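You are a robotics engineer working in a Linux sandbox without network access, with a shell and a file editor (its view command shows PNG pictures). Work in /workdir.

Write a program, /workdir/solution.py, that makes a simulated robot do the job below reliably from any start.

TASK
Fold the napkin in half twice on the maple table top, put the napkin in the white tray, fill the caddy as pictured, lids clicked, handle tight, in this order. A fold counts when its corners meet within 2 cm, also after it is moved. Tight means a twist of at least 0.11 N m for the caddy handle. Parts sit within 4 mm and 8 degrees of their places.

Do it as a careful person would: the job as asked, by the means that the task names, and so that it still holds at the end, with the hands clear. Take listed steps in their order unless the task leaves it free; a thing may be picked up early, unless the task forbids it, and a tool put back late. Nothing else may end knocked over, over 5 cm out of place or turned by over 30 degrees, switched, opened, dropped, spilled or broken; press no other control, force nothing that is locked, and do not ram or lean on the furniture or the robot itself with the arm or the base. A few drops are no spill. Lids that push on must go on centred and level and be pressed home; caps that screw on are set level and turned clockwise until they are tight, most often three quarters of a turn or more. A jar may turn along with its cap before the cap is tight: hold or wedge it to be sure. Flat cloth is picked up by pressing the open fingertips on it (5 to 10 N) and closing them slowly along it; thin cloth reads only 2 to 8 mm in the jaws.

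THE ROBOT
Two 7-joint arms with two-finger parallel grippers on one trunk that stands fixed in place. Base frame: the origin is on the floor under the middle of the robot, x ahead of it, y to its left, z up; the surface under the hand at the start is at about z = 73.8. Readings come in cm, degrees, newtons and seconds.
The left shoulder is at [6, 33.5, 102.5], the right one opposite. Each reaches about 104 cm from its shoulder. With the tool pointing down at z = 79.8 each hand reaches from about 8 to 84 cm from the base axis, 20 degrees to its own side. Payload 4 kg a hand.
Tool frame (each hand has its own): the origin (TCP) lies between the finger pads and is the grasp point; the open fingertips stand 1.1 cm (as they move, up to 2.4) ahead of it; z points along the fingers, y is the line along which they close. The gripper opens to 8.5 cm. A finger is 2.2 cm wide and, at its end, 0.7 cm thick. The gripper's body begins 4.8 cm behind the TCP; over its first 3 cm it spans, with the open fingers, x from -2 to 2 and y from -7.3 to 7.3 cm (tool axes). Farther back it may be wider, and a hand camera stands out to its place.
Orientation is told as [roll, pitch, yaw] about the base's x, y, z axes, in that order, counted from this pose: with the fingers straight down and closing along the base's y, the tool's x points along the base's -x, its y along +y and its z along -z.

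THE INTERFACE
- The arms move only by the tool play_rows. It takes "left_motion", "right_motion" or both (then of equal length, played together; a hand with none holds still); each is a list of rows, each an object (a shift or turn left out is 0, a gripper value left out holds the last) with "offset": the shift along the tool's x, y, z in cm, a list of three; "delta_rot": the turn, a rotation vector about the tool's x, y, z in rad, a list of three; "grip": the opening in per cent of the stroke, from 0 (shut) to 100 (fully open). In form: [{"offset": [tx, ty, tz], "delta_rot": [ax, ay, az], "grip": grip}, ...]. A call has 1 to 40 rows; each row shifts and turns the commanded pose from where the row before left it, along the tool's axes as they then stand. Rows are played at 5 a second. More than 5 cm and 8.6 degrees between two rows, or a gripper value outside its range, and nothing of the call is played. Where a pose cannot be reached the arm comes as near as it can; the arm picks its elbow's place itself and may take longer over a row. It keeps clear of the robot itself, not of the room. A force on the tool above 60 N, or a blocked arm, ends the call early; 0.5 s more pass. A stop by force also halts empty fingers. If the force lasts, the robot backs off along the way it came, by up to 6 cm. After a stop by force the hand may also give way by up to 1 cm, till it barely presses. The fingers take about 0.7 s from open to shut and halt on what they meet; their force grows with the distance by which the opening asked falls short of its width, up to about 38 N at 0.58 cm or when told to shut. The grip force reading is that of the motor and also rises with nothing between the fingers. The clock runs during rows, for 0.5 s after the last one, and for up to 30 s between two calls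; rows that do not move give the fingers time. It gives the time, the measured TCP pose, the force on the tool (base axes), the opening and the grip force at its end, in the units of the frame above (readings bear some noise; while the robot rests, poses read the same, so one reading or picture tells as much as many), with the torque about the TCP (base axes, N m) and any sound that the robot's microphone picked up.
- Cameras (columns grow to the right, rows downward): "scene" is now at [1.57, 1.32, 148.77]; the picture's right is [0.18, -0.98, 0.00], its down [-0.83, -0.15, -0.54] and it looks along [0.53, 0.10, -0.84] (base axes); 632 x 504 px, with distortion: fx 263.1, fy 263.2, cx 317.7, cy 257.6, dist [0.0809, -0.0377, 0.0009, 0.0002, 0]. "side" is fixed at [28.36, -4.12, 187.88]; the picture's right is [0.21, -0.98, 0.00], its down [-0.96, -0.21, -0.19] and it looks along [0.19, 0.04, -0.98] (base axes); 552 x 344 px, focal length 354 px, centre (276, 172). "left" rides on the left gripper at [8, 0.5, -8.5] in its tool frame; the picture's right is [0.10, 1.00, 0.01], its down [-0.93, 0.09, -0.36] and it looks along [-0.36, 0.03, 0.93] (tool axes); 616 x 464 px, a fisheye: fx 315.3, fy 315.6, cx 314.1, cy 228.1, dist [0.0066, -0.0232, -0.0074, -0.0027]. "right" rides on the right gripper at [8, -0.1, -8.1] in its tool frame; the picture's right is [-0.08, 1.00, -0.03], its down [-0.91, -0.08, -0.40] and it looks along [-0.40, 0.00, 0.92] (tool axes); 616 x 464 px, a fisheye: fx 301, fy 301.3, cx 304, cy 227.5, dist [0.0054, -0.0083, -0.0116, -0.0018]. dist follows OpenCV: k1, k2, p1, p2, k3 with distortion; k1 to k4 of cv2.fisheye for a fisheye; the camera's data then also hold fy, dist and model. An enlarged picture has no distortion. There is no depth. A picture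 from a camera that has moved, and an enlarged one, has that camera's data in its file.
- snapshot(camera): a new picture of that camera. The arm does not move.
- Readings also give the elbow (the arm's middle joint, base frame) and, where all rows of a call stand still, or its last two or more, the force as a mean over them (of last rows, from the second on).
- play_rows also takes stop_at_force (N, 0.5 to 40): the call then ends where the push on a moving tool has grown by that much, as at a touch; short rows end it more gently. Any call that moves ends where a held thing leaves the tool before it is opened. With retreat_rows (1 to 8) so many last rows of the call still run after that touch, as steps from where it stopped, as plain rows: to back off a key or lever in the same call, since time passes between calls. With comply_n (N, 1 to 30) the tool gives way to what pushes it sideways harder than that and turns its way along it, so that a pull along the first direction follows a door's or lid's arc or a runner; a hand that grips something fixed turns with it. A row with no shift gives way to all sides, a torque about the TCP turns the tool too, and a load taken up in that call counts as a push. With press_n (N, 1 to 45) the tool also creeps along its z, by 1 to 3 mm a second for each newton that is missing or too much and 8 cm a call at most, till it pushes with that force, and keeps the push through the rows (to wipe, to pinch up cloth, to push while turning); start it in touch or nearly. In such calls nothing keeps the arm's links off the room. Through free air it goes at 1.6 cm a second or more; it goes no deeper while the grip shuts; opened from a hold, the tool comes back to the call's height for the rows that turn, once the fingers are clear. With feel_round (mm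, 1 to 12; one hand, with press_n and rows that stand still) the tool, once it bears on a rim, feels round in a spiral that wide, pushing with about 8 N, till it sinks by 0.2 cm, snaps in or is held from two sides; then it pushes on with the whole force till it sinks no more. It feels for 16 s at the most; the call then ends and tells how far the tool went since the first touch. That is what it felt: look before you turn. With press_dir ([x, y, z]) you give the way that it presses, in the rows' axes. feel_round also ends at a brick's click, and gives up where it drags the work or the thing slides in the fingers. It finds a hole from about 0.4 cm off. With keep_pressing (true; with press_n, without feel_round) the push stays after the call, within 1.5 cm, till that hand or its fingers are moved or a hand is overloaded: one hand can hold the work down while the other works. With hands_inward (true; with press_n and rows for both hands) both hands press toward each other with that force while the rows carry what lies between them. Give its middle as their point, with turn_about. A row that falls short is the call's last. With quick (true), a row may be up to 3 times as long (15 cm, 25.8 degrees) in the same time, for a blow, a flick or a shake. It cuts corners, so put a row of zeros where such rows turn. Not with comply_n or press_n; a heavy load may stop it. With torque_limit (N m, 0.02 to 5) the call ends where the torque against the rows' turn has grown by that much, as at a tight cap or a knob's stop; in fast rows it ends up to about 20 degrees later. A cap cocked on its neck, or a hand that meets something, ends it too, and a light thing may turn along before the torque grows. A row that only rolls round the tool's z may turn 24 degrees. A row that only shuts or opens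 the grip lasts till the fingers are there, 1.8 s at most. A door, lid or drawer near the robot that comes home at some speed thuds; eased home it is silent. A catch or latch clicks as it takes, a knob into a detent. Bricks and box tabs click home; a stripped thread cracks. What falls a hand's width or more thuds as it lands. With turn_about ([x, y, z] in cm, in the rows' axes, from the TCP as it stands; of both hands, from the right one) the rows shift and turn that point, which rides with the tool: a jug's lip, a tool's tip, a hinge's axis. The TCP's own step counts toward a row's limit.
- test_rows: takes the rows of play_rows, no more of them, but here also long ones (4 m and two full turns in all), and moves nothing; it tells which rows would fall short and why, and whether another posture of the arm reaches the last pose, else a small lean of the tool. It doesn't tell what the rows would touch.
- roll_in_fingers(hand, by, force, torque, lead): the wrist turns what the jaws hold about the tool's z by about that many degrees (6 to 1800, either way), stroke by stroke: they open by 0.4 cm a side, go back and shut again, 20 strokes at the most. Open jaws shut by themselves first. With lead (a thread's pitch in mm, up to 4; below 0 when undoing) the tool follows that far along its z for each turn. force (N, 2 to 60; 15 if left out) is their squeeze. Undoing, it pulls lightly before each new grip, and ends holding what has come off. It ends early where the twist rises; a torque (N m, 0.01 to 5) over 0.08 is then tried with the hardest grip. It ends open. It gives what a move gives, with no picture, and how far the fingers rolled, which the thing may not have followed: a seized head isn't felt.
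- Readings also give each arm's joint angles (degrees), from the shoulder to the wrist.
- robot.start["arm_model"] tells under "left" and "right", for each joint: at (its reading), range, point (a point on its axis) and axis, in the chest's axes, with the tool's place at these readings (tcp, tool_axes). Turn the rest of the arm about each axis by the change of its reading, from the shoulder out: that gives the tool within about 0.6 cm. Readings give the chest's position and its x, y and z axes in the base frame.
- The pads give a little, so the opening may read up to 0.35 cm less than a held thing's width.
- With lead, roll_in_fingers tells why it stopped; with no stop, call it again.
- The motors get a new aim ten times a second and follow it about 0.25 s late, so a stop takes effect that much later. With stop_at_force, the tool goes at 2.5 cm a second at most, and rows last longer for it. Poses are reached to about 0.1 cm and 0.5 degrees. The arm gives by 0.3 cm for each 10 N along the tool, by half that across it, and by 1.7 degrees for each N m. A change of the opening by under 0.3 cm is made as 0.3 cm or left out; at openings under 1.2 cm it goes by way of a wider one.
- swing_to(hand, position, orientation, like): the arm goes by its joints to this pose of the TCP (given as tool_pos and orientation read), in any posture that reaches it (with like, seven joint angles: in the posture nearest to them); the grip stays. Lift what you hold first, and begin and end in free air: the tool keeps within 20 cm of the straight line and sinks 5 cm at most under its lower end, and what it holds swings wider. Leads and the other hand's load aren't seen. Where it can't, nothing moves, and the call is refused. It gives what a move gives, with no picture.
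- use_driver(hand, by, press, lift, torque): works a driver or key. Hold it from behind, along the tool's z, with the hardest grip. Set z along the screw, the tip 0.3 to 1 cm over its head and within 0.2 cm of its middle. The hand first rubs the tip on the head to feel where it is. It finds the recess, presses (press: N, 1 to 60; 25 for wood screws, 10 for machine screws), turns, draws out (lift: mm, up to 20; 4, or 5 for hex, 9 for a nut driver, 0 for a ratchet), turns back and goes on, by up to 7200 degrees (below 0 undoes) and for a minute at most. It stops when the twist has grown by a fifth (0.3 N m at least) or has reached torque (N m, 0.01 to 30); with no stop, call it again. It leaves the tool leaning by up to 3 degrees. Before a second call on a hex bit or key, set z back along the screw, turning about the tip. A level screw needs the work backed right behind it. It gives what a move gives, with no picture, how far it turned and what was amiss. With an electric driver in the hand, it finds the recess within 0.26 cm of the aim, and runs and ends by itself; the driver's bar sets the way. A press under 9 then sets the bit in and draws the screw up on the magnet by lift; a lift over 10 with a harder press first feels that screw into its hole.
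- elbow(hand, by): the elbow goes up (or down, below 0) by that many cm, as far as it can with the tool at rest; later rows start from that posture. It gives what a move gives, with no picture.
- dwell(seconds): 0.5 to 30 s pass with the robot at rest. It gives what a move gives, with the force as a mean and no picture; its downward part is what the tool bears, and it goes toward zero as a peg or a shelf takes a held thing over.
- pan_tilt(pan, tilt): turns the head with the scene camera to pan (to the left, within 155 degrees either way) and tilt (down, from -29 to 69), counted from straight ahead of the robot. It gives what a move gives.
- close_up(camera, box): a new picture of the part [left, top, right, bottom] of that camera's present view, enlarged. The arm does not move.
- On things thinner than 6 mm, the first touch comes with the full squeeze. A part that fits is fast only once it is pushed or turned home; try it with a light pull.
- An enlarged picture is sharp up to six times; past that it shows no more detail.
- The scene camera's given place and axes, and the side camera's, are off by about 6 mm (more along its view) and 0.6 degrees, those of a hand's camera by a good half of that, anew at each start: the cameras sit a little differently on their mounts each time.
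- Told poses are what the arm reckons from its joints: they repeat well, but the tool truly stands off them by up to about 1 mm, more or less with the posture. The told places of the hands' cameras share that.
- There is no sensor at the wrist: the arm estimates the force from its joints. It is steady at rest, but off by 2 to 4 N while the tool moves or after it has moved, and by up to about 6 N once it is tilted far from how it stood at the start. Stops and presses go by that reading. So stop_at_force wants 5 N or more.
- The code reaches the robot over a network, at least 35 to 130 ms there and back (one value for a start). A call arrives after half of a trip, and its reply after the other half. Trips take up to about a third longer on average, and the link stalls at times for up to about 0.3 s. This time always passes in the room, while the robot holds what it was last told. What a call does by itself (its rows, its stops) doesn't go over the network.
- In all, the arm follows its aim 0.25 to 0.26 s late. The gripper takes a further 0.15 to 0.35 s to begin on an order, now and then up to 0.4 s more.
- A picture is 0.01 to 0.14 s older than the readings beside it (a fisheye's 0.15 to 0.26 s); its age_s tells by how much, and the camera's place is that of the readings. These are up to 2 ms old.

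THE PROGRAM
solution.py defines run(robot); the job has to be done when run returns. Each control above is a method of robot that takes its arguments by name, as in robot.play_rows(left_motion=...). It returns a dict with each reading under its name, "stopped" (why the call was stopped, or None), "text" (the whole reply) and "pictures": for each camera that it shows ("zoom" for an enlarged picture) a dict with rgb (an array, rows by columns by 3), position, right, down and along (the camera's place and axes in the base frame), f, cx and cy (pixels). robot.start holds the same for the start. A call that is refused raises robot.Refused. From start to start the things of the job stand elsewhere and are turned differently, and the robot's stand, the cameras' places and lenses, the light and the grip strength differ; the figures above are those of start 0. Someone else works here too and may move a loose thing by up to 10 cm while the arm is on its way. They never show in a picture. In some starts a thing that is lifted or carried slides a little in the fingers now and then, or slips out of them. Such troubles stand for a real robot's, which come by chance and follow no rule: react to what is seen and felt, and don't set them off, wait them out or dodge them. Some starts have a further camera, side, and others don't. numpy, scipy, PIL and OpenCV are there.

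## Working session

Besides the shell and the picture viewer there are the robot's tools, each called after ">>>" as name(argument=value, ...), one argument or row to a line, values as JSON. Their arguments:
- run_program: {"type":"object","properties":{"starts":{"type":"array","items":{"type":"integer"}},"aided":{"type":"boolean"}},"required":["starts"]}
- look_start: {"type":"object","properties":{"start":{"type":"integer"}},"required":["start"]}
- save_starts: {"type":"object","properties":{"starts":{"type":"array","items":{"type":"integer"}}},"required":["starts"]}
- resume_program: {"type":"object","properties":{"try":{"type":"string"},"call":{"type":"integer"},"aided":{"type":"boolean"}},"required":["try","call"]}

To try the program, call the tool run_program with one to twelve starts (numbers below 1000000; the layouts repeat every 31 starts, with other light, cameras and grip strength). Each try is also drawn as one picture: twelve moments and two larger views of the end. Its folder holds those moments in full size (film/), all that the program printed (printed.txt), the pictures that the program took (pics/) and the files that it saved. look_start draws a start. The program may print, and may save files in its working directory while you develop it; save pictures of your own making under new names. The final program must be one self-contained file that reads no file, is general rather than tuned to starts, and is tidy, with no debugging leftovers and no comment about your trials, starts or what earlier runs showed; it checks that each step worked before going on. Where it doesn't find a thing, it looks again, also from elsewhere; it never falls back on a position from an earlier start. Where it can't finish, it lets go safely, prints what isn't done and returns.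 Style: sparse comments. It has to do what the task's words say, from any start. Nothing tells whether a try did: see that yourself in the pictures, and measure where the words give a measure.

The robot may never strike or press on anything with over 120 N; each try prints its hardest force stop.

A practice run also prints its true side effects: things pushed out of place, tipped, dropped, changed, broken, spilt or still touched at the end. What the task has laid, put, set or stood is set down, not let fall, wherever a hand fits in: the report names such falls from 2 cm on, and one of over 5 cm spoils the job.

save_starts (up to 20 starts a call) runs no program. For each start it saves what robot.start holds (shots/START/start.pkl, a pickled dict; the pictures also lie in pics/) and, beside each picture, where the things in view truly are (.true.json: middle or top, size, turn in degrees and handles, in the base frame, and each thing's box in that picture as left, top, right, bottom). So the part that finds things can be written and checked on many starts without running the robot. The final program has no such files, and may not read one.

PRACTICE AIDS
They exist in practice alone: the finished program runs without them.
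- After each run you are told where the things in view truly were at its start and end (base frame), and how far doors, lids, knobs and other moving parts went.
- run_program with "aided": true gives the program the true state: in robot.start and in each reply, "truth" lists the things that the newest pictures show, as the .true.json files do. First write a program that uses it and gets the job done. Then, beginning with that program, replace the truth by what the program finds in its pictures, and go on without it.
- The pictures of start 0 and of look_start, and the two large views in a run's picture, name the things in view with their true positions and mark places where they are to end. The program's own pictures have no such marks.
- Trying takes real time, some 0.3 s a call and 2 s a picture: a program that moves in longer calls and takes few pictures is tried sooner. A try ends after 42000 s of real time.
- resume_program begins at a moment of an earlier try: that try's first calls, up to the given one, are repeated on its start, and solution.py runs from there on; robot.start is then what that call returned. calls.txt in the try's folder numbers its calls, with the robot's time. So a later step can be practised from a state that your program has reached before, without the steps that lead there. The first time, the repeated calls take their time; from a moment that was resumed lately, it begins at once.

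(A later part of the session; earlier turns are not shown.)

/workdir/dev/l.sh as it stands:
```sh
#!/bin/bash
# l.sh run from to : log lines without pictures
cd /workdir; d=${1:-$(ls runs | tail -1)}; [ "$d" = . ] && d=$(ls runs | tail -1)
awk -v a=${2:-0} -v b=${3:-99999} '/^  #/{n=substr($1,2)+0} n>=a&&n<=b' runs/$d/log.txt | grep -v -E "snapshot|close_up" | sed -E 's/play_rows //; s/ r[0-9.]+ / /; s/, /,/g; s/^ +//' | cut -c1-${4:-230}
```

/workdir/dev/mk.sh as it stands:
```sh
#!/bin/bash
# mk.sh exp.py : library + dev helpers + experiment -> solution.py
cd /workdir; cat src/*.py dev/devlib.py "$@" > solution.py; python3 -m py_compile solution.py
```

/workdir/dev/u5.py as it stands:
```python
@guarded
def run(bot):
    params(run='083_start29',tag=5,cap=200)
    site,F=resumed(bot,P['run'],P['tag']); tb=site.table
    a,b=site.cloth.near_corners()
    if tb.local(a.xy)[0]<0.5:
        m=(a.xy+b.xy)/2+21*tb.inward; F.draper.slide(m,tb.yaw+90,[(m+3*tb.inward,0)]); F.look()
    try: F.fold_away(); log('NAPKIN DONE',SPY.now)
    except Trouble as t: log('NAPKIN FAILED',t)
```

```bash
cd /workdir && cat src/e_site.py; ls runs 2>/dev/null | tail -3; ls
```

```text
ROUGH_TABLE_HEIGHT = 74.
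STAND_FRONT = 17.
HANDLE, LYING_HANDLE = ('handle', 'wooden'), ('lying handle', 'wooden')
FINDERS = {'shaker': find_shakers, 'lid': find_lids}

Stance = collections.namedtuple('Stance', 'cost pos axes')

# A part's mark is the point on it that the pictures give; tipped is what a quarter turn makes of it.
Kind = collections.namedtuple('Kind', 'radius height length mark tipped')
KINDS = {'shaker': Kind(SHAKER_RADIUS, SHAKER_HEIGHT, 0, SHAKER_HEIGHT, None),
         'lid': Kind(LID_RADIUS, LID_HEIGHT, 0, LID_HEIGHT, None),
         'handle': Kind(HANDLE_RADIUS, HANDLE_LENGTH, 0, HANDLE_LENGTH, None),
         'lying shaker': Kind(SHAKER_RADIUS, 2 * SHAKER_RADIUS, SHAKER_HEIGHT, SHAKER_RADIUS, 'shaker'),
         'lying lid': Kind(LID_RADIUS, 2 * LID_RADIUS, LID_HEIGHT, LID_RADIUS, 'lid'),
         'lying handle': Kind(HANDLE_RADIUS, 2 * HANDLE_RADIUS, HANDLE_LENGTH, HANDLE_RADIUS, 'handle'),
         'upturned lid': Kind(LID_RADIUS, LID_HEIGHT, 0, LID_HEIGHT, 'lying lid')}


def hand_balls(gap):
    """The hand as balls in the tool frame: x, y, z and radius."""
    reach, pad = tip_reach(gap), gap / 2
    finger = [(x, pad + 0.4 + 0.1 * z, reach - z, 0.45) for x in (-0.7, 0.7) for z in (0.45, 1.3, 2.2)]
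    finger += [(0, pad + 0.8, reach - 3.4, 1.1), (0, pad + 1.5, reach - 5.2, 1.6), (0, 3.2 + pad / 2, -6.3, 2.)]
    half = np.array(finger + [(0, 1.6, -6.6, 2.)])
    body = [(0, 0, -12, 4.3), (0, 0, -18, 4.8), (0, 0, -24, 4.8), (0, 0, -30, 5.5), (-4.8, 0, -12.5, 2.2)]
    camera = [(8.6, 0, -9.7, 2.2), (6, 0, -12, 1.5), (5.5, 0, -18, 4.2), (5.8, 2.9, -16.3, 2.3), (5.8, -2.9, -16.3, 2.3)]
    return np.vstack([half, half * [1, -1, 1, 1], body, camera])


def part_posts(name, part):
    kind = KINDS[name[0]]
    end = max(0, kind.length / 2 - 1.2)
    return [(*(part.xy + s * way(part.yaw)), kind.radius + 0.3 * bool(s), part.foot + kind.height) for s in {-end, 0, end}]


def tilted(yaws, tilts):
    """All these yaws with all these leans about the line along which the fingers close."""
    yaws, tilts = (np.ravel(v).astype(float) for v in np.meshgrid(yaws, tilts))
    return yaws, (way(yaws) * tilts).T


class Site:
    """What stands where on the table, and how the hands get about between it."""

    def __init__(self, bot):
        self.bot = bot
        self.ahead = bot.state['head pan, tilt'][0]
        self.table = self.caddy = self.tray = self.cloth = self.scene = self.arm = self.stood_at = None
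        self.heap, self.refuted = [], []
        self.parts = {}
        self.fitted = {}

    def level(self, height):
        return self.table.z + height

    def well(self, colour):
        return self.caddy.xy + spun(WELLS[colour], self.caddy.yaw)

    def in_tray(self, xy, margin):
        return np.abs((xy - self.tray.xy) @ way(self.tray.yaw + np.array([0, 90]))).max(-1) < TRAY_HALF + margin

    def posts(self, skip=()):
        """Everything on the table as upright cylinders: x, y, radius and height."""
        posts = [post for name, part in self.parts.items() if name not in skip for post in part_posts(name, part)]
        posts += [(*(self.caddy.xy if name == HANDLE else self.well(name[1])), KINDS[name[0]].radius, top)
                  for name, top in self.fitted.items() if name not in skip]
        if 'caddy' not in skip:
            posts += [(*(self.caddy.xy + spun(offset, self.caddy.yaw)), 1.7, CADDY_HEIGHT)
                      for offset in itertools.product(np.linspace(-5.1, 5.1, 5), repeat=2)]
        if 'tray' not in skip:
            rim = Outline.square(TRAY_HALF - 0.6, 0.3, 14).placed(self.tray.xy, self.tray.yaw)
            posts += [(p.real, p.imag, 0.8, TRAY_HEIGHT) for p in rim.points]
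        if 'napkin' not in skip:
            posts += self.heap
        return np.reshape(posts, (-1, 4))

    def room(self, centres, radii, skip=()):
        """The distance from each ball to the nearest thing on the table."""
        heights = centres[..., 2] - self.table.z
        room = np.full(heights.shape, 30.)
        posts = self.posts(skip)
        flat = centres.reshape(-1, 3)[:, :2]
        posts = posts[np.all((posts[:, :2] > flat.min(0) - 10) & (posts[:, :2] < flat.max(0) + 10), axis=1)]
        for x, y, radius, top in posts:
            aside, above = np.hypot(centres[..., 0] - x, centres[..., 1] - y) - radius, heights - top
            room = np.minimum(room, np.hypot(np.maximum(aside, 0), np.maximum(above, 0))
                              + np.minimum(np.maximum(aside, above), 0))
        for foot, yaw in self.table.boards:
            behind, across = ((centres[..., :2] - foot) @ way(yaw + a) for a in (0, 90))
            beyond = np.array([(BOARD_SLOPE * heights - behind - 0.5) * 0.89, behind - BOARD_FOOT,
                               np.abs(across) - BOARD_HALF - 0.5, heights - BOARD_HEIGHT])
            room = np.minimum(room, np.linalg.norm(np.maximum(beyond, 0), axis=0) + np.minimum(beyond.max(0), 0))
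        return room - radii

    def room_at(self, xy, skip=()):
        return self.room(np.insert(np.asarray(xy, float), 2, self.table.z, axis=-1), 0., skip)

    def clearance(self, pos, axes, gap, skip=(), load=()):
        """The room that the hand and its load have at each of many poses."""
        balls = np.vstack([hand_balls(gap), *load])
        centres = pos[:, None] + np.einsum('nij,mj->nmi', axes, balls[:, :3])
        in_channel = np.clip(np.minimum(-self.table.local(centres)[..., 0], centres[..., 0] - STAND_FRONT), 0, None)
        over_table = np.hypot(np.maximum(centres[..., 2] - self.table.z, 0), in_channel) - balls[:, 3]
        over_table = np.where(balls[:, 2] < -4, over_table, 30)
        return np.minimum(self.room(centres, balls[:, 3], skip), over_table).min(1)

    def stances(self, arm, point, depth, yaws, leans, gap, skip=(), best_lean=0.):
        """Poses that have the point this deep along the fingers, each with a cost for strain and lack of room."""
        axes = tool(yaws, leans)
        pos = point - axes[..., 2] * depth
        room = self.clearance(pos, axes, gap, skip)
        cost = (arm.strain(pos, axes, yaws) + 0.6 * np.linalg.norm(leans - best_lean, axis=1)
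                + 80 * np.maximum(0, 0.5 - room) + 5 * np.maximum(0, 2 - room))
        return [Stance(*stance) for stance in zip(cost, pos, axes)]

    def stance(self, *arguments, **options):
        return min(self.stances(*arguments, **options), key=lambda stance: stance.cost)

    def route(self, arm, pos, R, gap=None, skip=(), load=()):
        """Poses that lead up, across and down to a pose, no higher than the things between demand."""
        widest = max(arm.gap, gap or 0)
        for z in min(arm.pos[2], pos[2]) + np.arange(0, 42, 1.5):
            first = arm.within_reach(at(arm.pos, max(z, arm.pos[2])), arm.axes)
            last = arm.within_reach(at(pos, max(z, pos[2])), R)
            across = arm.detour(last, R, (first, arm.axes), 1.5)
            room = self.clearance(*map(np.array, zip(*across)), widest, skip, load)
            if room.min() > 1:
                break
        poses = arm.path(first) if norm(first - arm.pos) > 0.1 else []
        poses += poses[-1:] + arm.detour(last, R, (first, arm.axes), 3.5 if len(load) else 4.5)
        return poses + (poses[-1:] + arm.path(pos, R, start=poses[-1]) if norm(last - pos) > 0.1 else [])

    def travel(self, arm, pos, R, gap=None, skip=(), load=()):
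        for _ in range(2):
            poses = self.route(arm, pos, R, gap, skip, load)
            stopped = arm.play(arm.rows(poses + poses[-1:] * 2, gap))
            if stopped and len(load):
                raise Trouble(stopped)
            if norm(arm.pos - pos) < 0.8 and angle_between(arm.axes, R) < 2.5:
                return
            blocked = norm(arm.force) > 9
            self.unwind(arm, pos, R)
            if blocked:
                break
        raise Trouble(f'the {arm.name} hand does not reach its place')

    def unwind(self, arm, pos, R):
        """Take up a fresh posture high above a pose."""
        arm.move(arm.within_reach(at(arm.pos, max(arm.pos[2], self.level(30))), arm.axes))
        with contextlib.suppress(Trouble):
            arm.swing(arm.within_reach(at(pos, max(pos[2], self.level(34))), R), R)

    def parking(self, arm):
        bearing = arm.side * 38 + self.ahead * (1.5 if arm.side * self.ahead > 0 else 0.5)
        return at(arm.shoulder[:2] + 35 * way(bearing), ROUGH_TABLE_HEIGHT + 33), tool(bearing + 180)

    def park(self, *arms):
        """Take the hands out of the head camera's view."""
        motions = {}
        for arm in arms or self.bot.arms:
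            pos, R = self.parking(arm)
            if norm(arm.pos - pos) > 2:
                motions[arm] = arm.rows(self.route(arm, pos, R) if self.tray else arm.path(pos, R))
        if motions:
            self.bot.play(motions)
        for arm in motions:
            if arm.joints[5] < 0 or arm.joints[1] < -10 or norm(arm.pos - self.parking(arm)[0]) > 5:
                self.unwind(arm, *self.parking(arm))

    def explore(self):
        """Find the table, the caddy and the tray, turning the head where they are not in view."""
        straight = self.ahead
        for pan in (0, -30, 30, -60, 60):
            self.ahead = straight + pan
            self.park()
            self.bot.call('pan_tilt', pan=self.ahead, tilt=53)
            self.scene = view = self.bot.panorama()
            self.bot.whites['scene'] = view.white = white_of(view.rgb)
            self.table = Table(view, ROUGH_TABLE_HEIGHT)
            self.bot.wood = view.wood = self.table.wood
            if self.take_stock():
                self.arm = min(self.bot.arms, key=lambda arm: norm(self.caddy.xy - arm.shoulder[:2]) + 8 * arm.side)
                return
        raise Trouble('the caddy and the tray are not to be seen')

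    def survey(self):
        self.park()
        self.scene = self.bot.panorama()
        self.take_stock()

    def take_stock(self):
        view, table = self.scene, self.table
        caddy = find_caddy(view, table.spot(28, 35), 42, self.level(CADDY_HEIGHT), table.in_view) or self.caddy
        tray = find_tray(view, table.spot(28, 70), 48, self.level(TRAY_HEIGHT), table.in_view) or self.tray
        if not (caddy and tray):
            return False
        self.caddy, self.tray = caddy, tray
        known, self.parts = self.parts, {}
        for name, part in known.items():
            seen = name[0] not in FINDERS and part.score > 0.5 and self.sight(view, name, part.xy, 2., part.foot)
            if seen:
                self.parts[name] = part._replace(xy=seen.xy)
        self.add_sightings(view, table.spot(28, table.local(caddy.xy)[1] + 10), 42)
        self.cloth = Cloth(self, view, table.spot(24, table.local(tray.xy)[1] - 18), 44)
        self.heap = self.cloth.posts()
        return True

    def look_at_tray(self):
        view = self.bot.zoom('scene', at(self.tray.xy, self.table.z), 26)
        self.tray = find_tray(view, self.tray.xy, 28, self.level(TRAY_HEIGHT), self.table.in_view) or self.tray

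    def look_at_cloth(self, middle, radius=22):
        self.cloth = Cloth(self, self.bot.zoom('scene', at(middle, self.table.z), radius), middle, radius + 8)
        self.heap = self.cloth.posts()
        if self.cloth.area < 20:
            raise Trouble('the napkin is not to be seen')

    def sight(self, view, name, middle, radius, foot=0., allowed=None):
        """Where a picture shows this part round about a place, or None."""
        (kind, colour), allowed = name, allowed or within(middle, radius)
        z = self.level(foot + KINDS[kind].mark)
        if name == HANDLE:
            seen = find_upright_handle(view, middle, radius, z)
        elif kind == 'lying shaker':
            seen = find_lying_shaker(view, middle, radius, z, allowed, colour)
        elif KINDS[kind].length:
            seen = find_lying(view, middle, radius, z, allowed, LID_PROFILE if colour in HUES else HANDLE_PROFILE, colour)
        else:
            found = FINDERS[kind.split()[-1]](view, middle, radius + 4, z, allowed)
            seen = next((part for part in found if hue_gap(part.shade, colour) < 40), None)
        return seen and seen._replace(foot=foot)

    def state_of(self, name):
        """The name under which a part is known, whichever way up it is, or None."""
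        return next((other for other in (*self.parts, *self.fitted)
                     if other[1] == name[1] and other[0].split()[-1] == name[0].split()[-1]), None)

    def add_sightings(self, view, middle, half):
        """Note the parts in a picture that are not yet known."""
        for kind, find in FINDERS.items():
            seen = by_colour(find(view, middle, half, self.level(KINDS[kind].mark), self.unclaimed))
            self.parts.update({(kind, colour): part for colour, part in seen.items() if not self.state_of((kind, colour))})
        self.add_fallen(view, HANDLE, middle, half)

    def add_fallen(self, view, name, middle, half):
        """Look for a missing part on its side, also on top of the caddy."""
        if self.state_of(name):
            return
        lying = (f'lying {name[0].split()[-1]}', name[1])
        seen = [(lying, self.sight(view, lying, middle, half, 0., self.off_tray))]
        if name[1] in HUES or self.stood_at is not None:
            seen.append((lying, self.sight(view, lying, self.caddy.xy, CADDY_HALF, CADDY_HEIGHT, self.on_caddy)))
        if name[1] not in HUES and self.stood_at is not None:
            seen.append((HANDLE, self.sight(view, HANDLE, self.stood_at, 12)))
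        name, part = max(seen, key=lambda pair: pair[1].score if pair[1] else 0)
        if part:
            self.parts[name] = part

    def unclaimed(self, view, xy, z):
        """Which places on a level are in view and do not show a thing that is known already."""
        free = self.table.in_view(view, xy, z)
        claims = [(self.caddy.xy, CADDY_HALF, CADDY_HEIGHT), (self.tray.xy, TRAY_HALF, TRAY_HEIGHT)]
        claims += [(part.xy, 1.7, height) for name, part in self.parts.items() if name != LYING_HANDLE
                   for height in np.arange(KINDS[name[0]].height, 0, -1.4)]
        claims += [(self.well(name[1]), 1.7, height) for name, top in self.fitted.items() if name != HANDLE
                   for height in (top, top - 2)]
        for middle, radius, height in claims:
            seen_at = view.eye[:2] + (middle - view.eye[:2]) * (view.eye[2] - z) / (view.eye[2] - self.level(height))
            free &= np.linalg.norm(xy - seen_at, axis=-1) > radius
        return free & (self.table.local(xy)[..., 1] < self.table.local(self.tray.xy)[1] + 5)

    def unrefuted(self, xy):
        return np.all([np.linalg.norm(xy - spot, axis=-1) > 2.5 for spot in self.refuted], axis=0)

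    def off_tray(self, view, xy, z):
        """A strip of wood between the tray and the napkin can look like the handle."""
        return self.unclaimed(view, xy, z) & ~self.in_tray(xy, 4.) & self.unrefuted(xy)

    def on_caddy(self, view, xy, z):
        return within(self.caddy.xy, CADDY_HALF + 1)(view, xy, z) & self.unrefuted(xy)

    def bareness(self, spots, radius):
        """The share of bare wood round each spot."""
        photo = Photo(self.scene, self.caddy.xy, 45, self.table.z, 0.25)
        return photo.read(photo.mean(np.abs(photo.tint - self.table.wood) < 0.16, radius), spots)

    def feel_table(self):
        """Find the table's height by touching a bare spot beside the caddy."""
        arm, table = self.arm, self.table
        spots = Plan(self.caddy.xy, 30, 1.5).xy
        bare = self.bareness(spots, 4.5)
        room = np.minimum(self.room_at(spots), table.local(spots).min(2))
        worth = (60 * bare + 3 * np.minimum(room, 7) - 0.1 * np.linalg.norm(spots - table.spot(16, 36), axis=2)
                 - np.maximum(0, np.abs(np.linalg.norm(spots - arm.shoulder[:2], axis=2) - 50) - 16))
        spot = spots[np.unravel_index(worth.argmax(), worth.shape)]
        _, pos, R = self.stance(arm, at(spot, table.z), tip_reach(0), *tilted(range(0, 360, 15), [0]), 0)
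        self.travel(arm, pos + 9 * UP, R, 0)
        arm.move(pos + 4 * UP, R)
        if not arm.move(pos - 4 * UP, R, speed=0.4, stop_at_force=6):
            raise Trouble('the table top was not felt')
        table.z = arm.tip[2]
        arm.shift(5 * UP)

    def landmarks(self, view):
        """Where a picture shows the rings and the round parts."""
        marks, top = {}, self.level(CADDY_HEIGHT)
        caddy = find_caddy(view, self.caddy.xy, 12, top, within(self.caddy.xy, 3))
        for colour in WELLS if caddy else ():
            xy, _, share = snap(view, RING, caddy.xy + spun(WELLS[colour], caddy.yaw), 0, top, 0.2, turns=False)
            marks['ring', colour] = at(xy, top), share
        for name, part in self.parts.items():
            top = self.level(KINDS[name[0]].mark)
            if name[0] in FINDERS and view.sees(at(part.xy, top), 40):
                for seen in FINDERS[name[0]](view, part.xy, 6, top, within(part.xy, 2.5))[:1]:
                    marks[name] = at(seen.xy, top), seen.score
        return {name: view.project(point) for name, (point, share) in marks.items() if share > 0.7}

    def calibrate(self):
        """Look at the caddy from several sides and find how the cameras truly sit on their mounts."""
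        arm, bot = self.arm, self.bot
        crowd = np.mean([self.caddy.xy] + [part.xy for part in self.parts.values()], axis=0)
        shots = [(0, self.scene, self.landmarks(self.scene))]
        for roll, height, share in ((-100, 20, 0.6), (-40, 11, 0.), (20, 22, 1.), (100, 13, 0.2)):
            point = at(self.caddy.xy + share * (crowd - self.caddy.xy), self.level(height))
            outward = arm.bearing(point)
            yaws, tilts = np.meshgrid(outward + 180 + roll + np.array([-15, 0, 15]), np.arange(0, 31, 5))
            _, pos, R = self.stance(arm, point, 0, yaws.ravel(), np.outer(tilts, way(outward)), STROKE)
            self.travel(arm, pos, R, STROKE)
            view = bot.look(arm.name)
            if len(shots) == 1:
                bot.whites[arm.name] = view.white = self.cast_of(view)
            shots.append((1, view, self.landmarks(view)))
        errors = adjust_mounts(shots, self.caddy, self.parts, self.table.z)
        bot.errors['scene'], bot.errors[arm.name] = errors
        self.scene = self.scene.remounted(errors[0], self.scene.axes)
        self.table = Table(self.scene, self.table.z)
        self.take_stock()

    def cast_of(self, view):
        """A camera's colour cast, from how it shows the bare wood."""
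        photo = Photo(self.scene, view.eye, 14, self.table.z, 0.5)
        rgb = view.sample(photo.points(self.table.z))
        shades = tint(rgb[(np.abs(photo.tint - self.table.wood) < 0.1) & (rgb.max(2) < 250) & (rgb.max(2) > 70)])
        return np.median(shades.real) + 1j * np.median(shades.imag) - self.table.wood if len(shades) else 0j


def adjust_mounts(shots, caddy, parts, table):
    """The mounting errors of the head's and the hand's camera that make all pictures agree."""
    names = [name for name in parts if name[0] in FINDERS]

    def misses(guess):
        places = {('ring', colour): at(guess[12:14] + spun(well, guess[14]), table + CADDY_HEIGHT)
                  for colour, well in WELLS.items()}
        places.update({name: at(xy, table + KINDS[name[0]].mark) for name, xy in zip(names, guess[15:].reshape(-1, 2))})
        result = [guess[:12] / np.repeat([0.7, 0.6, 0.4, 0.35], 3)]
        for camera, view, marks in shots:
            view = view.remounted(guess[6 * camera:6 * camera + 6], view.axes)
            result += [(view.project(places[name]) - pixel) / 0.6 for name, pixel in marks.items()]
        return np.concatenate(result)

    guess = np.concatenate([np.zeros(12), caddy.xy, [caddy.yaw]] + [parts[name].xy for name in names])
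    for loss in ('soft_l1', 'cauchy'):
        guess = optimize.least_squares(misses, guess, loss=loss, f_scale=2.5).x
    log('calib', guess[:12], 'rms', np.sqrt(np.mean(misses(guess)[12:] ** 2)) * 0.6, [len(s[2]) for s in shots])  # DEV
    return guess[:6], guess[6:12]
106_start20
106_start3
106_start8
__pycache__
dev
pics
runs
shots
solution.py
src
src_v6
src_v7
src_v8
start0
```

```bash
cd /workdir && cat src/b_robot.py; tail -n 22 runs/106_start20/log.txt | cut -c1-330; cat dev/s1.sh
```

```text
STROKE = 8.5
UPPER_ARM, FOREARM, WRIST = 42.1, 31.5, 30.95
CROUCH, STRETCH = 26., 72.


class Arm:
    """Readings and kinematics of one arm."""

    def __init__(self, bot, name, model):
        self.bot, self.name = bot, name
        self.side = 1 if name == 'left' else -1
        pivots = np.array(model['point']) + bot.state['chest position']
        self.shoulder = at(pivots[0], pivots[1][2])

    def reading(self, key):
        return np.array(self.bot.state[f'{self.name}_{key}'], float)

    pos = property(lambda self: self.reading('tool_pos'))
    joints = property(lambda self: self.reading('joint angles'))
    force = property(lambda self: self.reading('force'))
    gap = property(lambda self: float(self.reading('finger_gap')))
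    tip = property(lambda self: self.pos + self.axes[:, 2] * tip_reach(self.gap))
    other = property(lambda self: self.bot.right if self.side > 0 else self.bot.left)

    @property
    def axes(self):
        return Rotation.from_euler('xyz', self.reading('orientation'), degrees=True).as_matrix() @ TOOL_DOWN

    def stretch(self, pos, R):
        return norm(pos - WRIST * R[:, 2] - self.shoulder)

    def bearing(self, pos, R=TOOL_DOWN):
        return heading(at(pos, 0) - WRIST * R[:, 2] - self.shoulder)

    def roll_of(self, pos, R):
        """The wrist's roll at a pose, roughly; its stops lie near +-175 degrees."""
        return wrap(yaw_and_lean(R)[0] - self.bearing(pos, R) - self.side * 174)

    def strain(self, pos, axes, yaws):
        """How awkward each of many poses is for the arm."""
        wrists = pos - WRIST * axes[..., 2] - self.shoulder
        stretch = np.linalg.norm(wrists, axis=-1)
        bearing = np.arctan2(wrists[..., 1], wrists[..., 0])
        roll = np.abs(wrap(yaws - np.degrees(bearing) - self.side * 174))
        crook = np.arccos(np.clip((stretch ** 2 + FOREARM ** 2 - UPPER_ARM ** 2) / (2 * stretch * FOREARM), -1, 1))
        slope = np.arcsin(wrists[..., 2] / stretch) - crook
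        forearm = np.stack([np.cos(slope) * np.cos(bearing), np.cos(slope) * np.sin(bearing), np.sin(slope)], -1)
        bend = np.degrees(np.arccos(np.clip((forearm * axes[..., 2]).sum(-1), -1, 1)))
        return (5 * np.maximum(0, stretch - 70) + 60 * np.maximum(0, stretch - STRETCH)
                + 6 * np.maximum(0, 32 - stretch) + 60 * np.maximum(0, CROUCH - stretch)
                + 2 * np.maximum(0, roll - 130) + 0.03 * roll + 6 * np.maximum(0, bend - 108))

    def within_reach(self, pos, R):
        """The nearest pose on the same level that the arm reaches."""
        wrist = pos - WRIST * R[:, 2] - self.shoulder
        limits = np.sqrt(np.maximum(0, np.square([CROUCH, STRETCH]) - wrist[2] ** 2))
        return pos + at(unit(wrist[:2]) * np.clip(norm(wrist[:2]), *limits) - wrist[:2], 0)

    def detour(self, pos, R, start, speed):
        """A path that bends round the shoulder where the wrist would come too near to it."""
        poses = [start]
        for point, axes in self.path(pos, R, start, speed):
            poses += self.path(self.within_reach(point, axes), axes, poses[-1], 4.9)
        return poses[1:]

    def path(self, pos, R=None, start=None, speed=4.5, rows=None):
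        """Poses on a straight line, the wrist rolling the way round that its stops allow."""
        p0, R0 = start or (self.pos, self.axes)
        pos, R = np.asarray(pos, float), R0 if R is None else R
        (yaw0, lean0), (yaw1, lean1) = yaw_and_lean(R0), yaw_and_lean(R)
        roll0 = self.roll_of(p0, R0)
        if angle_between(R0, self.axes) < 20:
            roll0 += 360 * round((-self.side * self.joints[6] - roll0) / 360)
        swung = wrap(self.bearing(pos, R) - self.bearing(p0, R0))
        sweep = wrap(yaw1 - yaw0)
        roll1 = roll0 + sweep - swung
        if abs(roll1) > 180 and abs(sweep) > 2:
            sweep -= 360 * np.sign(roll1)
        swing = norm(lean1 - lean0)
        least = int(np.ceil(max(1, norm(pos - p0) / speed, np.hypot(abs(sweep) + 0.4 * swing, swing) / 8)))
        n = max(least, rows or 0)
        return [(p0 + (pos - p0) * s, tool(yaw0 + sweep * s, lean0 + (lean1 - lean0) * s))
                for s in np.arange(1, n + 1) / n]

    def rows(self, poses, gaps=None):
        p0, R0 = self.pos, self.axes
        rows = []
        for i, (p, R) in enumerate(poses):
            rows.append({'offset': (R0.T @ (p - p0)).tolist(), 'delta_rot': rotvec(R0.T @ R).tolist()})
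            if gaps is not None:
                rows[-1]['grip'] = float(np.clip(100 * np.broadcast_to(gaps, len(poses))[i] / STROKE, 0, 100))
            p0, R0 = p, R
        return rows

    def play(self, rows, **options):
        return self.bot.play({self: rows}, **options)

    def move(self, pos, R=None, gap=None, speed=4.5, settle=0, **options):
        poses = self.path(pos, R, speed=speed)
        return self.play(self.rows(poses + poses[-1:] * settle, gap), **options)

    def shift(self, by, **options):
        return self.move(self.pos + by, **options)

    def grip(self, gap):
        return self.play([{'grip': float(np.clip(100 * gap / STROKE, 0, 100))}])

    def raise_elbow(self):
        if abs(self.joints[2]) > 12:
            with contextlib.suppress(Trouble):
                self.bot.call('elbow', hand=self.name, by=25)

    def swing(self, pos, R):
        """Go to a pose by the joints, into the posture with the elbow up."""
        angles = Rotation.from_matrix(R @ TOOL_DOWN).as_euler('xyz', degrees=True)
        posture = [-self.side * self.bearing(pos, R), 30, 0, 70, 0, 80, -self.side * self.roll_of(pos, R)]
        self.bot.call('swing_to', hand=self.name, position=pos.tolist(), orientation=angles.tolist(), like=posture)


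class Bot:
    """The robot's controls with its latest readings."""

    def __init__(self, robot):
        self.robot = robot
        self.state = dict(robot.start)
        self.left, self.right = self.arms = [Arm(self, n, robot.start['arm_model'][n]) for n in ('left', 'right')]
        self.views = {name: View(p) for name, p in robot.start['pictures'].items()}
        self.mounts = {a.name: (a.axes.T @ (self.views[a.name].eye - a.pos), self.views[a.name].axes @ a.axes)
                       for a in self.arms}
        self.errors = {camera: np.zeros(6) for camera in self.views}
        self.whites = {camera: 0j for camera in self.views}
        self.wood = 0j
        self.clicks = 0

    def call(self, control, **arguments):
        try:
            reply = getattr(self.robot, control)(**arguments)
        except self.robot.Refused as refusal:
            raise Trouble(f'the robot refused a move: {refusal}') from refusal
        self.state.update(reply)
        self.clicks += bool(re.search(r'heard.*(snap|click)', reply.get('text') or ''))
        return reply

    def play(self, motions, **options):
        """Play rows of one or both arms; gives why they were stopped, or None."""
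        count = max(len(rows) for rows in motions.values())
        for first in range(0, count, 40):
            parts = {f'{arm.name}_motion': (rows + [{}] * (count - len(rows)))[first:first + 40]
                     for arm, rows in motions.items()}
            stopped = self.call('play_rows', **parts, **options)['stopped']
            if stopped:
                return stopped
        return None

    def move_both(self, goals, speed=4.5, gap=None, **options):
        n = max(len(arm.path(*goal, speed=speed)) for arm, goal in goals.items())
        return self.play({arm: arm.rows(arm.path(*goal, rows=n), gap) for arm, goal in goals.items()}, **options)

    def wait(self, seconds):
        self.call('dwell', seconds=seconds)

    def look(self, camera):
        self.views[camera] = View(self.call('snapshot', camera=camera)['pictures'][camera])
        return self.corrected(camera, self.views[camera])

    def corrected(self, camera, view):
        view = view.remounted(self.errors[camera], self.lens(camera).axes)
        view.white, view.wood = self.whites[camera], self.wood
        return view

    def lens(self, camera):
        """The camera's present geometry as told, without taking a picture."""
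        view = copy.copy(self.views[camera])
        if camera in self.mounts:
            arm = getattr(self, camera)
            view.eye, view.axes = arm.pos + arm.axes @ self.mounts[camera][0], self.mounts[camera][1] @ arm.axes.T
        return view

    def enlarge(self, camera, middle, share):
        size = self.views[camera].size
        half = size * share / 2
        middle = np.clip(middle, half, size - half)
        box = [int(round(v)) for v in (*(middle - half), *(middle + half))]
        return self.corrected(camera, View(self.call('close_up', camera=camera, box=box)['pictures']['zoom']))

    def zoom(self, camera, point, radius):
        lens = self.lens(camera)
        offset = np.asarray(point) - lens.eye
        depth = norm(offset) if camera in self.mounts else (offset @ lens.axes[2]) ** 2 / norm(offset)
        share = np.clip(2 * lens.focal[0] * np.arctan(radius / depth) / lens.size[1], 1 / 6, 0.9)
        return self.enlarge(camera, lens.project(point), share)

    def panorama(self):
        whole, share = self.look('scene'), 0.27
        middles = np.array(list(itertools.product((-1.5, -0.5, 0.5, 1.5), (0.5, -0.5)))) * 0.88 * share * whole.size
        return stitch(whole, [self.enlarge('scene', whole.centre + middle, share) for middle in middles])
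  #126 play_rows {'stop_at_force': 5} r13.0 t243.2 L [51.94, 15.42, 110.9] [0.1, 0.9, 118.8] F[0.0, -3.9, 1.3] g0.2 j[11, 26, -17, 63, 7, 92, 35] stopped in row 16 (left hand): the force on the tool changed by as much as was asked; the commanded pose now lies on the row's line, as far along as t
stretched 19.9 -> 30.5 pull 1.9 3
  #127 play_rows  r5.8 t244.9 L [39.03, 14.29, 111.09] [0.0, 0.3, 118.8] F[-0.4, -0.7, 1.2] g0.2 j[13, 10, -20, 84, 3, 86, 28] R [38.06, -16.15, 111.05] [-0.1, 0.0, -128.8] F[1.6, 2.0, 0.1] g1.09 j[-20, 14, -61, 86, 12, 87, 11] 
  #128 play_rows  r9.9 t247.9 L [39.09, 14.43, 82.06] [0.0, 0.3, 118.8] F[0.0, -1.1, 0.0] g0.2 j[18, 30, -15, 117, 13, 34, 19] R [38.12, -16.02, 82.19] [0.2, 0.3, -128.6] F[1.7, 2.5, 0.8] g1.09 j[-2, 35, -42, 119, 38, 39, -14] 
  #129 play_rows  r16.2 t252.9 L [69.41, 13.35, 81.53] [5.4, -2.1, 118.7] F[-0.8, -2.5, -1.3] g0.2 j[12, 67, -14, 36, 11, 83, 41] R [68.36, -17.22, 81.47] [-8.3, -5.6, -128.1] F[-0.6, 1.4, 0.1] g1.06 j[4, 71, -39, 34, 32, 90, 27] 
  #130 close_up {'camera': 'scene', 'box': [270, 185, 406, 294]} r0.7 t  
NAP 5 call 130 0.32
  #131 play_rows  r4.2 t254.6 R [68.45, -17.3, 81.56] [-7.9, -5.9, -128.2] F[0.3, 0.2, -0.5] g4.03 j[4, 71, -39, 34, 33, 90, 27] 
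  #132 play_rows  r2.2 t255.5 R [68.41, -17.29, 83.62] [-7.8, -5.9, -128.2] F[0.5, 0.8, 0.4] g4.09 j[4, 70, -39, 33, 32, 92, 27] 
  #133 play_rows  r3.1 t256.9 R [68.3, -17.39, 91.6] [-7.8, -5.8, -128.2] F[1.2, 0.0, -0.3] g4.03 j[7, 67, -38, 22, 31, 104, 30] 
  #134 play_rows  r8.9 t260.1 R [33.98, -53.76, 106.91] [-0.3, -0.3, 143.2] F[0.6, 1.0, 0.6] g4.09 j[-60, 7, -26, 96, 3, 78, -3] 
take 25 (5.4, 14, False) 
  #135 play_rows  r2.6 t261.1 L [66.81, 12.55, 81.67] [0.1, 0.2, 118.8] F[-0.1, 3.1, -0.6] g0.2 j[13, 58, -14, 56, 12, 67, 36] 
  #136 play_rows  r13.5 t265.1 R [51.55, 6.64, 85.81] [0.2, -24.8, 158.1] F[-0.3, -1.2, 1.0] g5.48 j[21, 66, -36, 43, 10, 89, -64] 
  #137 play_rows  r2.7 t266.0 R [51.44, 6.74, 82.95] [0.2, -24.9, 158.2] F[0.4, -0.4, 1.3] g5.45 j[20, 68, -37, 45, 13, 86, -64] 
  #138 play_rows  r3.8 t267.4 R [51.53, 6.69, 77.44] [-0.3, -25.0, 158.8] F[1.4, -0.5, 0.3] g5.45 j[20, 72, -36, 46, 13, 80, -62] 
  #139 play_rows {'press_n': 14} r21.5 t273.7 R [51.3, 6.74, 77.34] [-0.2, -25.1, 158.5] F[0.4, -4.9, 12.9] g0.23 j[20, 72, -36, 47, 13, 80, -62] 
pinched 18 [('right', [6.8, 51.8], 0.23)]
  #140 play_rows  r4.4 t275.1 L [66.65, 12.54, 85.17] [0.2, 0.3, 118.8] F[-0.9, -1.0, -1.3] g0.2 j[13, 56, -14, 55, 12, 71, 36] R [51.26, 6.97, 79.99] [-0.2, -25.1, 158.5] F[-0.5, -0.4, 1.2] g0.23 j[20, 70, -36, 46, 12, 82, -63] 
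  #141 play_rows  r8.5 t276.9 L [64.76, 15.56, 90.83] [0.2, 0.8, 118.8] F[-0.7, -0.5, -1.5] g0.2 j[10, 48, -15, 59, 11, 73, 38] R [52.85, 4.65, 86.41] [4.3, -20.7, 177.5] F[0.5, 0.2, 0.2] g0.23 j[28, 70, -33, 28, 19, 103, -46] 
carried [('left', 27.1, 0), ('right', 30.3, 50)]
TROUBLE the arms cannot carry the napkin that way
#!/bin/bash
# s1.sh run : one-line-ish story
cd /workdir; grep -v -E "^  #|^  File|^    |^Traceback|^calib|^places|^$|^HANG|^take|^hollow" runs/$1/log.txt | sed -E "s/np.float64//g; s/'//g; s/, /,/g; s/ call / c/; s/left/L/g; s/right/R/g; s/pinched/P/; s/stretched/str/; s/NAP /N/" | cut -c1-${2:-130} | uniq | tr '\n' '|'; echo
```

```bash
cd /workdir && cat dev/queue.json; dev/mk.sh dev/u5.py
```

```text
[]
```

>>> resume_program(
  try="083_start29",
  call=120,
  aided=true,
)

```text
start 29: the program ran to its end; ended at 453 s after 121 calls; force stops 0; side effects: none; picture: runs/107_start29/film.png
truly, at the start (base frame, cm): napkin middle [48.3, 6.0, 76.9], its own corners [[44.6, 18.7, 76.2], [42.5, 8.9, 74.8], [57.5, -2.0, 74.8], [43.6, 9.2, 79.1]], 21% lying open; maple table top top [60.6, 42.9, 74.8], turned -93.0 degrees; tray top [55.7, 34.8, 75.2], turned -122.0 degrees; sprinkle caddy middle [51.9, -22.0, 76.6], turned -96.0 degrees; pink sprinkle shaker middle [33.8, -16.0, 77.8], turned 10.0 degrees; blue sprinkle shaker middle [39.4, -23.1, 77.8], turned 50.0 degrees; yellow sprinkle shaker middle [27.3, 1.8, 77.8], turned -50.0 degrees; purple sprinkle shaker middle [41.0, -36.0, 77.8], turned -99.0 degrees; pink shaker lid middle [37.1, 4.9, 75.5], turned 48.0 degrees; blue shaker lid middle [55.6, -33.0, 75.5], turned -99.0 degrees; yellow shaker lid middle [34.6, -10.1, 75.5], turned -133.0 degrees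; purple shaker lid middle [30.5, -22.2, 75.5], turned 132.0 degrees; caddy handle middle [29.9, -31.8, 76.2], turned 25.0 degrees; white tray middle [55.7, 34.8, 75.8], turned -122.0 degrees; caddy leaflet middle [75.0, -10.0, 88.0], turned -91.0 degrees
truly, at the end (base frame, cm): napkin middle [56.3, 36.7, 76.1], its own corners [[65.1, 36.3, 77.0], [66.2, 35.2, 75.5], [66.3, 35.5, 76.1], [65.4, 36.4, 76.4]], 16% lying open; maple table top top [60.6, 42.9, 74.8], turned -93.0 degrees; tray top [55.7, 34.8, 75.2], turned -122.0 degrees; sprinkle caddy middle [51.9, -22.0, 76.6], turned -96.0 degrees; pink sprinkle shaker middle [48.1, -33.3, 77.8], turned -23.0 degrees; blue sprinkle shaker middle [39.4, -23.1, 77.8], turned 50.0 degrees; yellow sprinkle shaker middle [39.2, -30.0, 77.8], turned -53.0 degrees; purple sprinkle shaker middle [41.0, -36.0, 77.8], turned -99.0 degrees; pink shaker lid middle [61.9, -35.0, 75.5], turned -14.0 degrees; blue shaker lid middle [55.6, -33.0, 75.5], turned -99.0 degrees; yellow shaker lid middle [36.0, -34.8, 75.5], turned -176.0 degrees; purple shaker lid middle [30.5, -22.2, 75.5], turned 132.0 degrees; caddy handle middle [29.9, -31.8, 76.2], turned 25.0 degrees; white pack middle [36.7, 57.6, 75.8], turned -116.0 degrees; pink pack middle [40.0, 65.0, 75.8], turned -91.0 degrees; blue pack middle [53.1, 57.8, 75.8], turned -101.0 degrees
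```

```bash
cd /workdir && dev/s1.sh $(ls runs | tail -1) 170 | tr '|' '\n'
```

```text
place Turner L 70 41
place Tower L 70 41
slide L 2
N10 c144 0.89
P 13 [(L,[4.1,58.0],0.52),(R,[5.2,28.4],0.56)]
str 29.5 -> 31.7 pull 2.0 8
N11 c163 0.85
lengths [26.61 26.61] span 31.7 side [ 15.87 -16.11]
place Turner L 58 123
N12 c168 0.82
  half -0.6,57.9,-3.2 -1.6,25.9,-2.8 22.3,25.5,3.6 22.0,58.0,3.5 g 0.2 0.2 c169
N13 c171 0.4 -0.6,57.9,-4.6 -0.8,26.0,-4.6 -0.7,25.2,0.1 -1.0,57.9,-0.4 near [4.2 4.8 4.8 4.2] spread 33.0
  down -0.5,57.9,-4.6 -0.6,26.0,-4.7 -0.7,25.2,0.1 -1.0,57.9,-0.4 g 0.2 0.2 c172
fold at [11.26 11.35 11.28 11.56  8.5 ]
  opened -0.2,57.8,-4.7 -0.4,26.1,-4.7 -1.3,25.9,-3.7 -1.1,57.9,-3.9 g 4.0 4.0 c175
slide R 4
N14 c184 0.5 -2.5,57.1,-2.3 2.0,26.7,0.0 2.8,26.6,0.1 -2.2,57.3,-1.3 near [1.1 0.8 0.8 1.1] spread 31.1
packet [[-3.9,57.2],[2.0,25.8]] [ 31.95  16.48 529.31]
slide R 3
N15 c191 0.5 -2.3,57.3,-1.0 2.0,26.7,0.0 2.8,26.6,0.1 -1.7,57.3,-0.4 near [0.8 0.8 0.8 0.8] spread 31.1
packet [[-3.1,57.3],[2.0,25.9]] [ 31.85  16.58 530.62]
  beneath -0.2,57.3,2.4 2.0,26.7,0.0 2.8,26.6,0.1 -0.5,57.3,2.8 g 6.0 6.0 c197
  taken -0.9,55.2,0.7: -0.9,57.7,1.6 2.0,26.7,0.0 2.8,26.6,0.1 -0.8,57.8,1.7 g 0.2 6.0 c199
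pull 0.5
N16 c205 0.47 -0.7,57.8,1.7 2.5,27.1,0.0 3.4,26.8,0.1 -0.7,57.9,1.8 near [0.1 1.  1.  0.1] spread 31.4
arc 15 [[-23.0,16.0],[-27.0,-17.0]]
  over 3.7,28.8,4.0 2.4,27.1,0.0 3.2,26.6,0.1 3.9,28.9,3.8 g 0.2 0.28 c207
N17 c213 0.26 3.8,26.9,0.6 2.3,27.1,0.1 2.9,26.6,0.2 3.7,26.5,0.2 near [0.6 0.8 0.8 0.6] spread 1.6
packet [[0.9,42.6],[2.2,26.0]] [ 16.57  16.59 273.08]
place Tower L 70 40
slide R 3
N18 c222 0.27 -2.3,68.4,0.4 -2.5,69.6,-0.9 -2.6,68.9,-0.9 -2.5,68.2,-0.3 near [0.8 0.7 0.7 0.8] spread 1.8
packet [[-3.6,69.2],[3.5,54.4]] [ 16.39  16.58 271.48]
place Tower L 70 40
  beneath -1.0,68.3,3.3 -0.8,69.3,3.2 -1.1,68.8,3.3 -1.2,68.1,3.2 g 6.04 6.0 c230
  taken -0.9,67.0,1.0: -1.3,69.1,2.2 -1.5,69.6,2.3 -1.6,69.2,2.2 -1.6,68.8,2.1 g 0.28 6.0 c232
track 156 [[0.0,68.0],[10.0,79.0],[38.0,78.0]] [ -60. -133.]
N19 c241 0.16 39.8,77.4,2.2 40.9,76.3,0.7 41.0,76.6,1.3 40.1,77.5,1.6 near [0.7 0.7 0.7 0.7] spread 2.2
packet [[24.2,83.1],[20.5,74.3]] [  9.57  19.85 136.22]
NAPKIN FAILED the napkin does not lie folded in the tray
```

View /workdir/runs/107_start29/film.png

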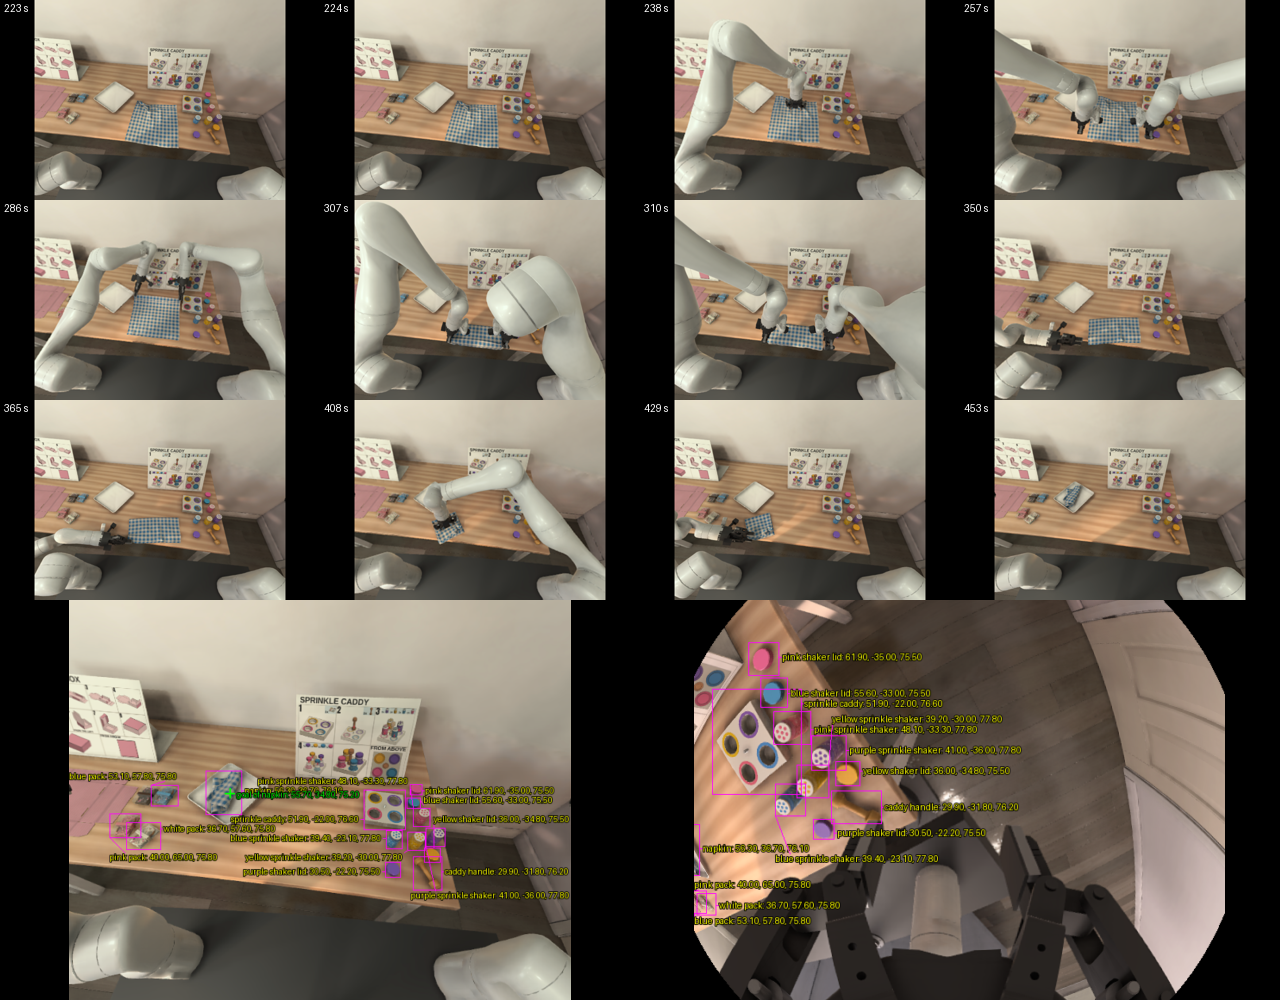

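```bash
cd /workdir && cat dev/z.py dev/vw.py; ls runs/107_start29/pics | tail -20; ls runs/107_start29/film
```

```text
import sys
exec(open('dev/vw.py').read())
ims=[]
for a in sys.argv[1:]:
    run,tag,s,t,r=a.split(':'); site,tr=load(run,int(tag)); v=site.cloth.view; tb=site.table
    p=at(tb.spot(float(s),float(t)),tb.z); c=v.project(p); k=norm(v.project(p+at(tb.leftward,0))-c)*float(r)
    M=np.array([[200/k,0,200-c[0]*200/k],[0,200/k,200-c[1]*200/k]]); im=cv2.warpAffine(v.rgb,M,(400,400),flags=cv2.INTER_CUBIC)
    for i,q in enumerate(tr['own_corners']):
        x=(M@np.r_[v.project(q),1]).astype(int); cv2.circle(im,tuple(x.tolist()),2,(255,0,0),-1); cv2.putText(im,str(i),tuple((x+3).tolist()),0,0.4,(255,255,0))
    ims.append(im)
while len(ims)%4 and len(ims)>4: ims.append(ims[0]*0)
cv2.imwrite('pics/m.png',np.vstack([np.hstack(ims[i:i+4]) for i in range(0,len(ims),4)])[:,:,::-1])
# offline: load(run,tag) -> site with .cloth, truth
import pickle,glob,types
src=''.join(open(f).read() for f in sorted(glob.glob('/workdir/src/*.py')))
exec(compile(src,'src','exec'))
np.set_printoptions(precision=2,suppress=True,linewidth=200)
def log(*a): pass
def snapshot(*a): pass
class Fake:
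    Refused=KeyError
    def __init__(s,k): s.start=pickle.load(open(f'/workdir/dev/starts/{k}.pkl','rb'))
def load(run,tag):
    k=int(run.split('start')[1]); bot=Bot(Fake(k)); site=Site(bot); b=bot
    d=pickle.load(open(f'/workdir/runs/{run}/state_{tag}.pkl','rb'))
    b.errors,b.whites,b.wood=d['errors'],d['whites'],d['wood']; site.table=Table.__new__(Table); site.table.__dict__.update(d['table'])
    site.caddy,site.tray=Sighting(*d['caddy']),Sighting(*d['tray']); site.parts={n:Sighting(*p) for n,p in d['parts'].items()}
    site.fitted,site.ahead,site.arm,site.heap=d['fitted'],d['ahead'],getattr(b,d['arm']),d['heap']
    v,truth=pickle.load(open(f'/workdir/runs/{run}/view_{tag}.pkl','rb')); v['rgb']=cv2.imdecode(v['rgb'],1)
    view=View.__new__(View); view.__dict__.update(v)
    site.cloth=Cloth(site,view,site.table.spot(17,48),36)
    return site,truth
258_zoom.json
258_zoom.png
265_scene.json
265_scene.png
267_scene.json
267_scene.png
275_zoom.json
275_zoom.png
276_zoom.json
276_zoom.png
910.png
911.png
912.png
913.png
914.png
915.png
916.png
917.png
918.png
919.png
00_223s.png
01_224s.png
02_238s.png
03_257s.png
04_286s.png
05_307s.png
06_310s.png
07_350s.png
08_365s.png
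09_408s.png
10_429s.png
11_453s.png
```

```bash
cd /workdir && python3 dev/z.py 107_start29:18:5:65:16 107_start29:19:30:78:18; dev/l.sh . 228 240 260
```

```text
#228 {'stop_at_force': 10} t426.4 L [23.57,28.24,75.06] [64.5,-9.2,-173.4] F[0.0,-1.3,-0.7] g6.04 j[-52,69,3,131,-48,52,99] 
#229  t429.0 L [24.51,28.27,79.21] [64.9,-8.6,-173.4] F[-1.1,-0.7,-0.9] g6.04 j[-50,61,4,133,-47,57,95] 
beneath -1.0,68.3,3.3 -0.8,69.3,3.2 -1.1,68.8,3.3 -1.2,68.1,3.2 g 6.04 6.0 call 230
#231  t431.7 L [23.87,29.96,76.81] [64.7,-9.4,-173.3] F[0.0,-2.1,-0.3] g0.28 j[-52,65,5,130,-45,57,95] 
taken -0.9,67.0,1.0: -1.3,69.1,2.2 -1.5,69.6,2.3 -1.6,69.2,2.2 -1.6,68.8,2.1 g 0.28 6.0 call 232
track 156 [[0.0,68.0],[10.0,79.0],[38.0,78.0]] [ -60. -133.]
#233  t433.1 L [24.41,31.23,78.89] [59.5,-9.0,-172.9] F[-1.7,-2.3,-1.4] g0.28 j[-50,57,7,132,-44,57,91] 
#234  t441.0 L [56.92,37.25,81.56] [41.2,-7.1,67.3] F[-2.0,-0.5,-1.4] g0.32 j[5,71,-1,41,18,106,104] 
#235  t443.2 L [63.85,36.68,78.86] [30.0,-5.0,58.7] F[-2.1,-0.1,2.1] g0.32 j[4,73,-4,34,20,98,112] 
#236  t444.4 L [63.82,36.68,78.66] [30.0,-5.0,58.7] F[-1.9,0.1,-0.1] g1.6 j[4,73,-4,35,20,98,112] 
#237  t446.2 L [65.31,35.4,82.08] [29.8,-4.9,58.8] F[-1.7,-0.6,-0.5] g4.56 j[5,75,-3,24,20,107,114] 
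#238  t447.2 L [64.57,35.45,88.09] [29.7,-4.9,58.7] F[-2.4,0.1,-1.4] g4.56 j[5,70,-3,24,20,111,116] 
#239  t452.4 L [30.81,57.59,107.07] [-0.2,0.0,-135.2] F[-1.1,-0.8,-0.6] g4.56 j[-15,6,33,97,-3,78,4] 
```

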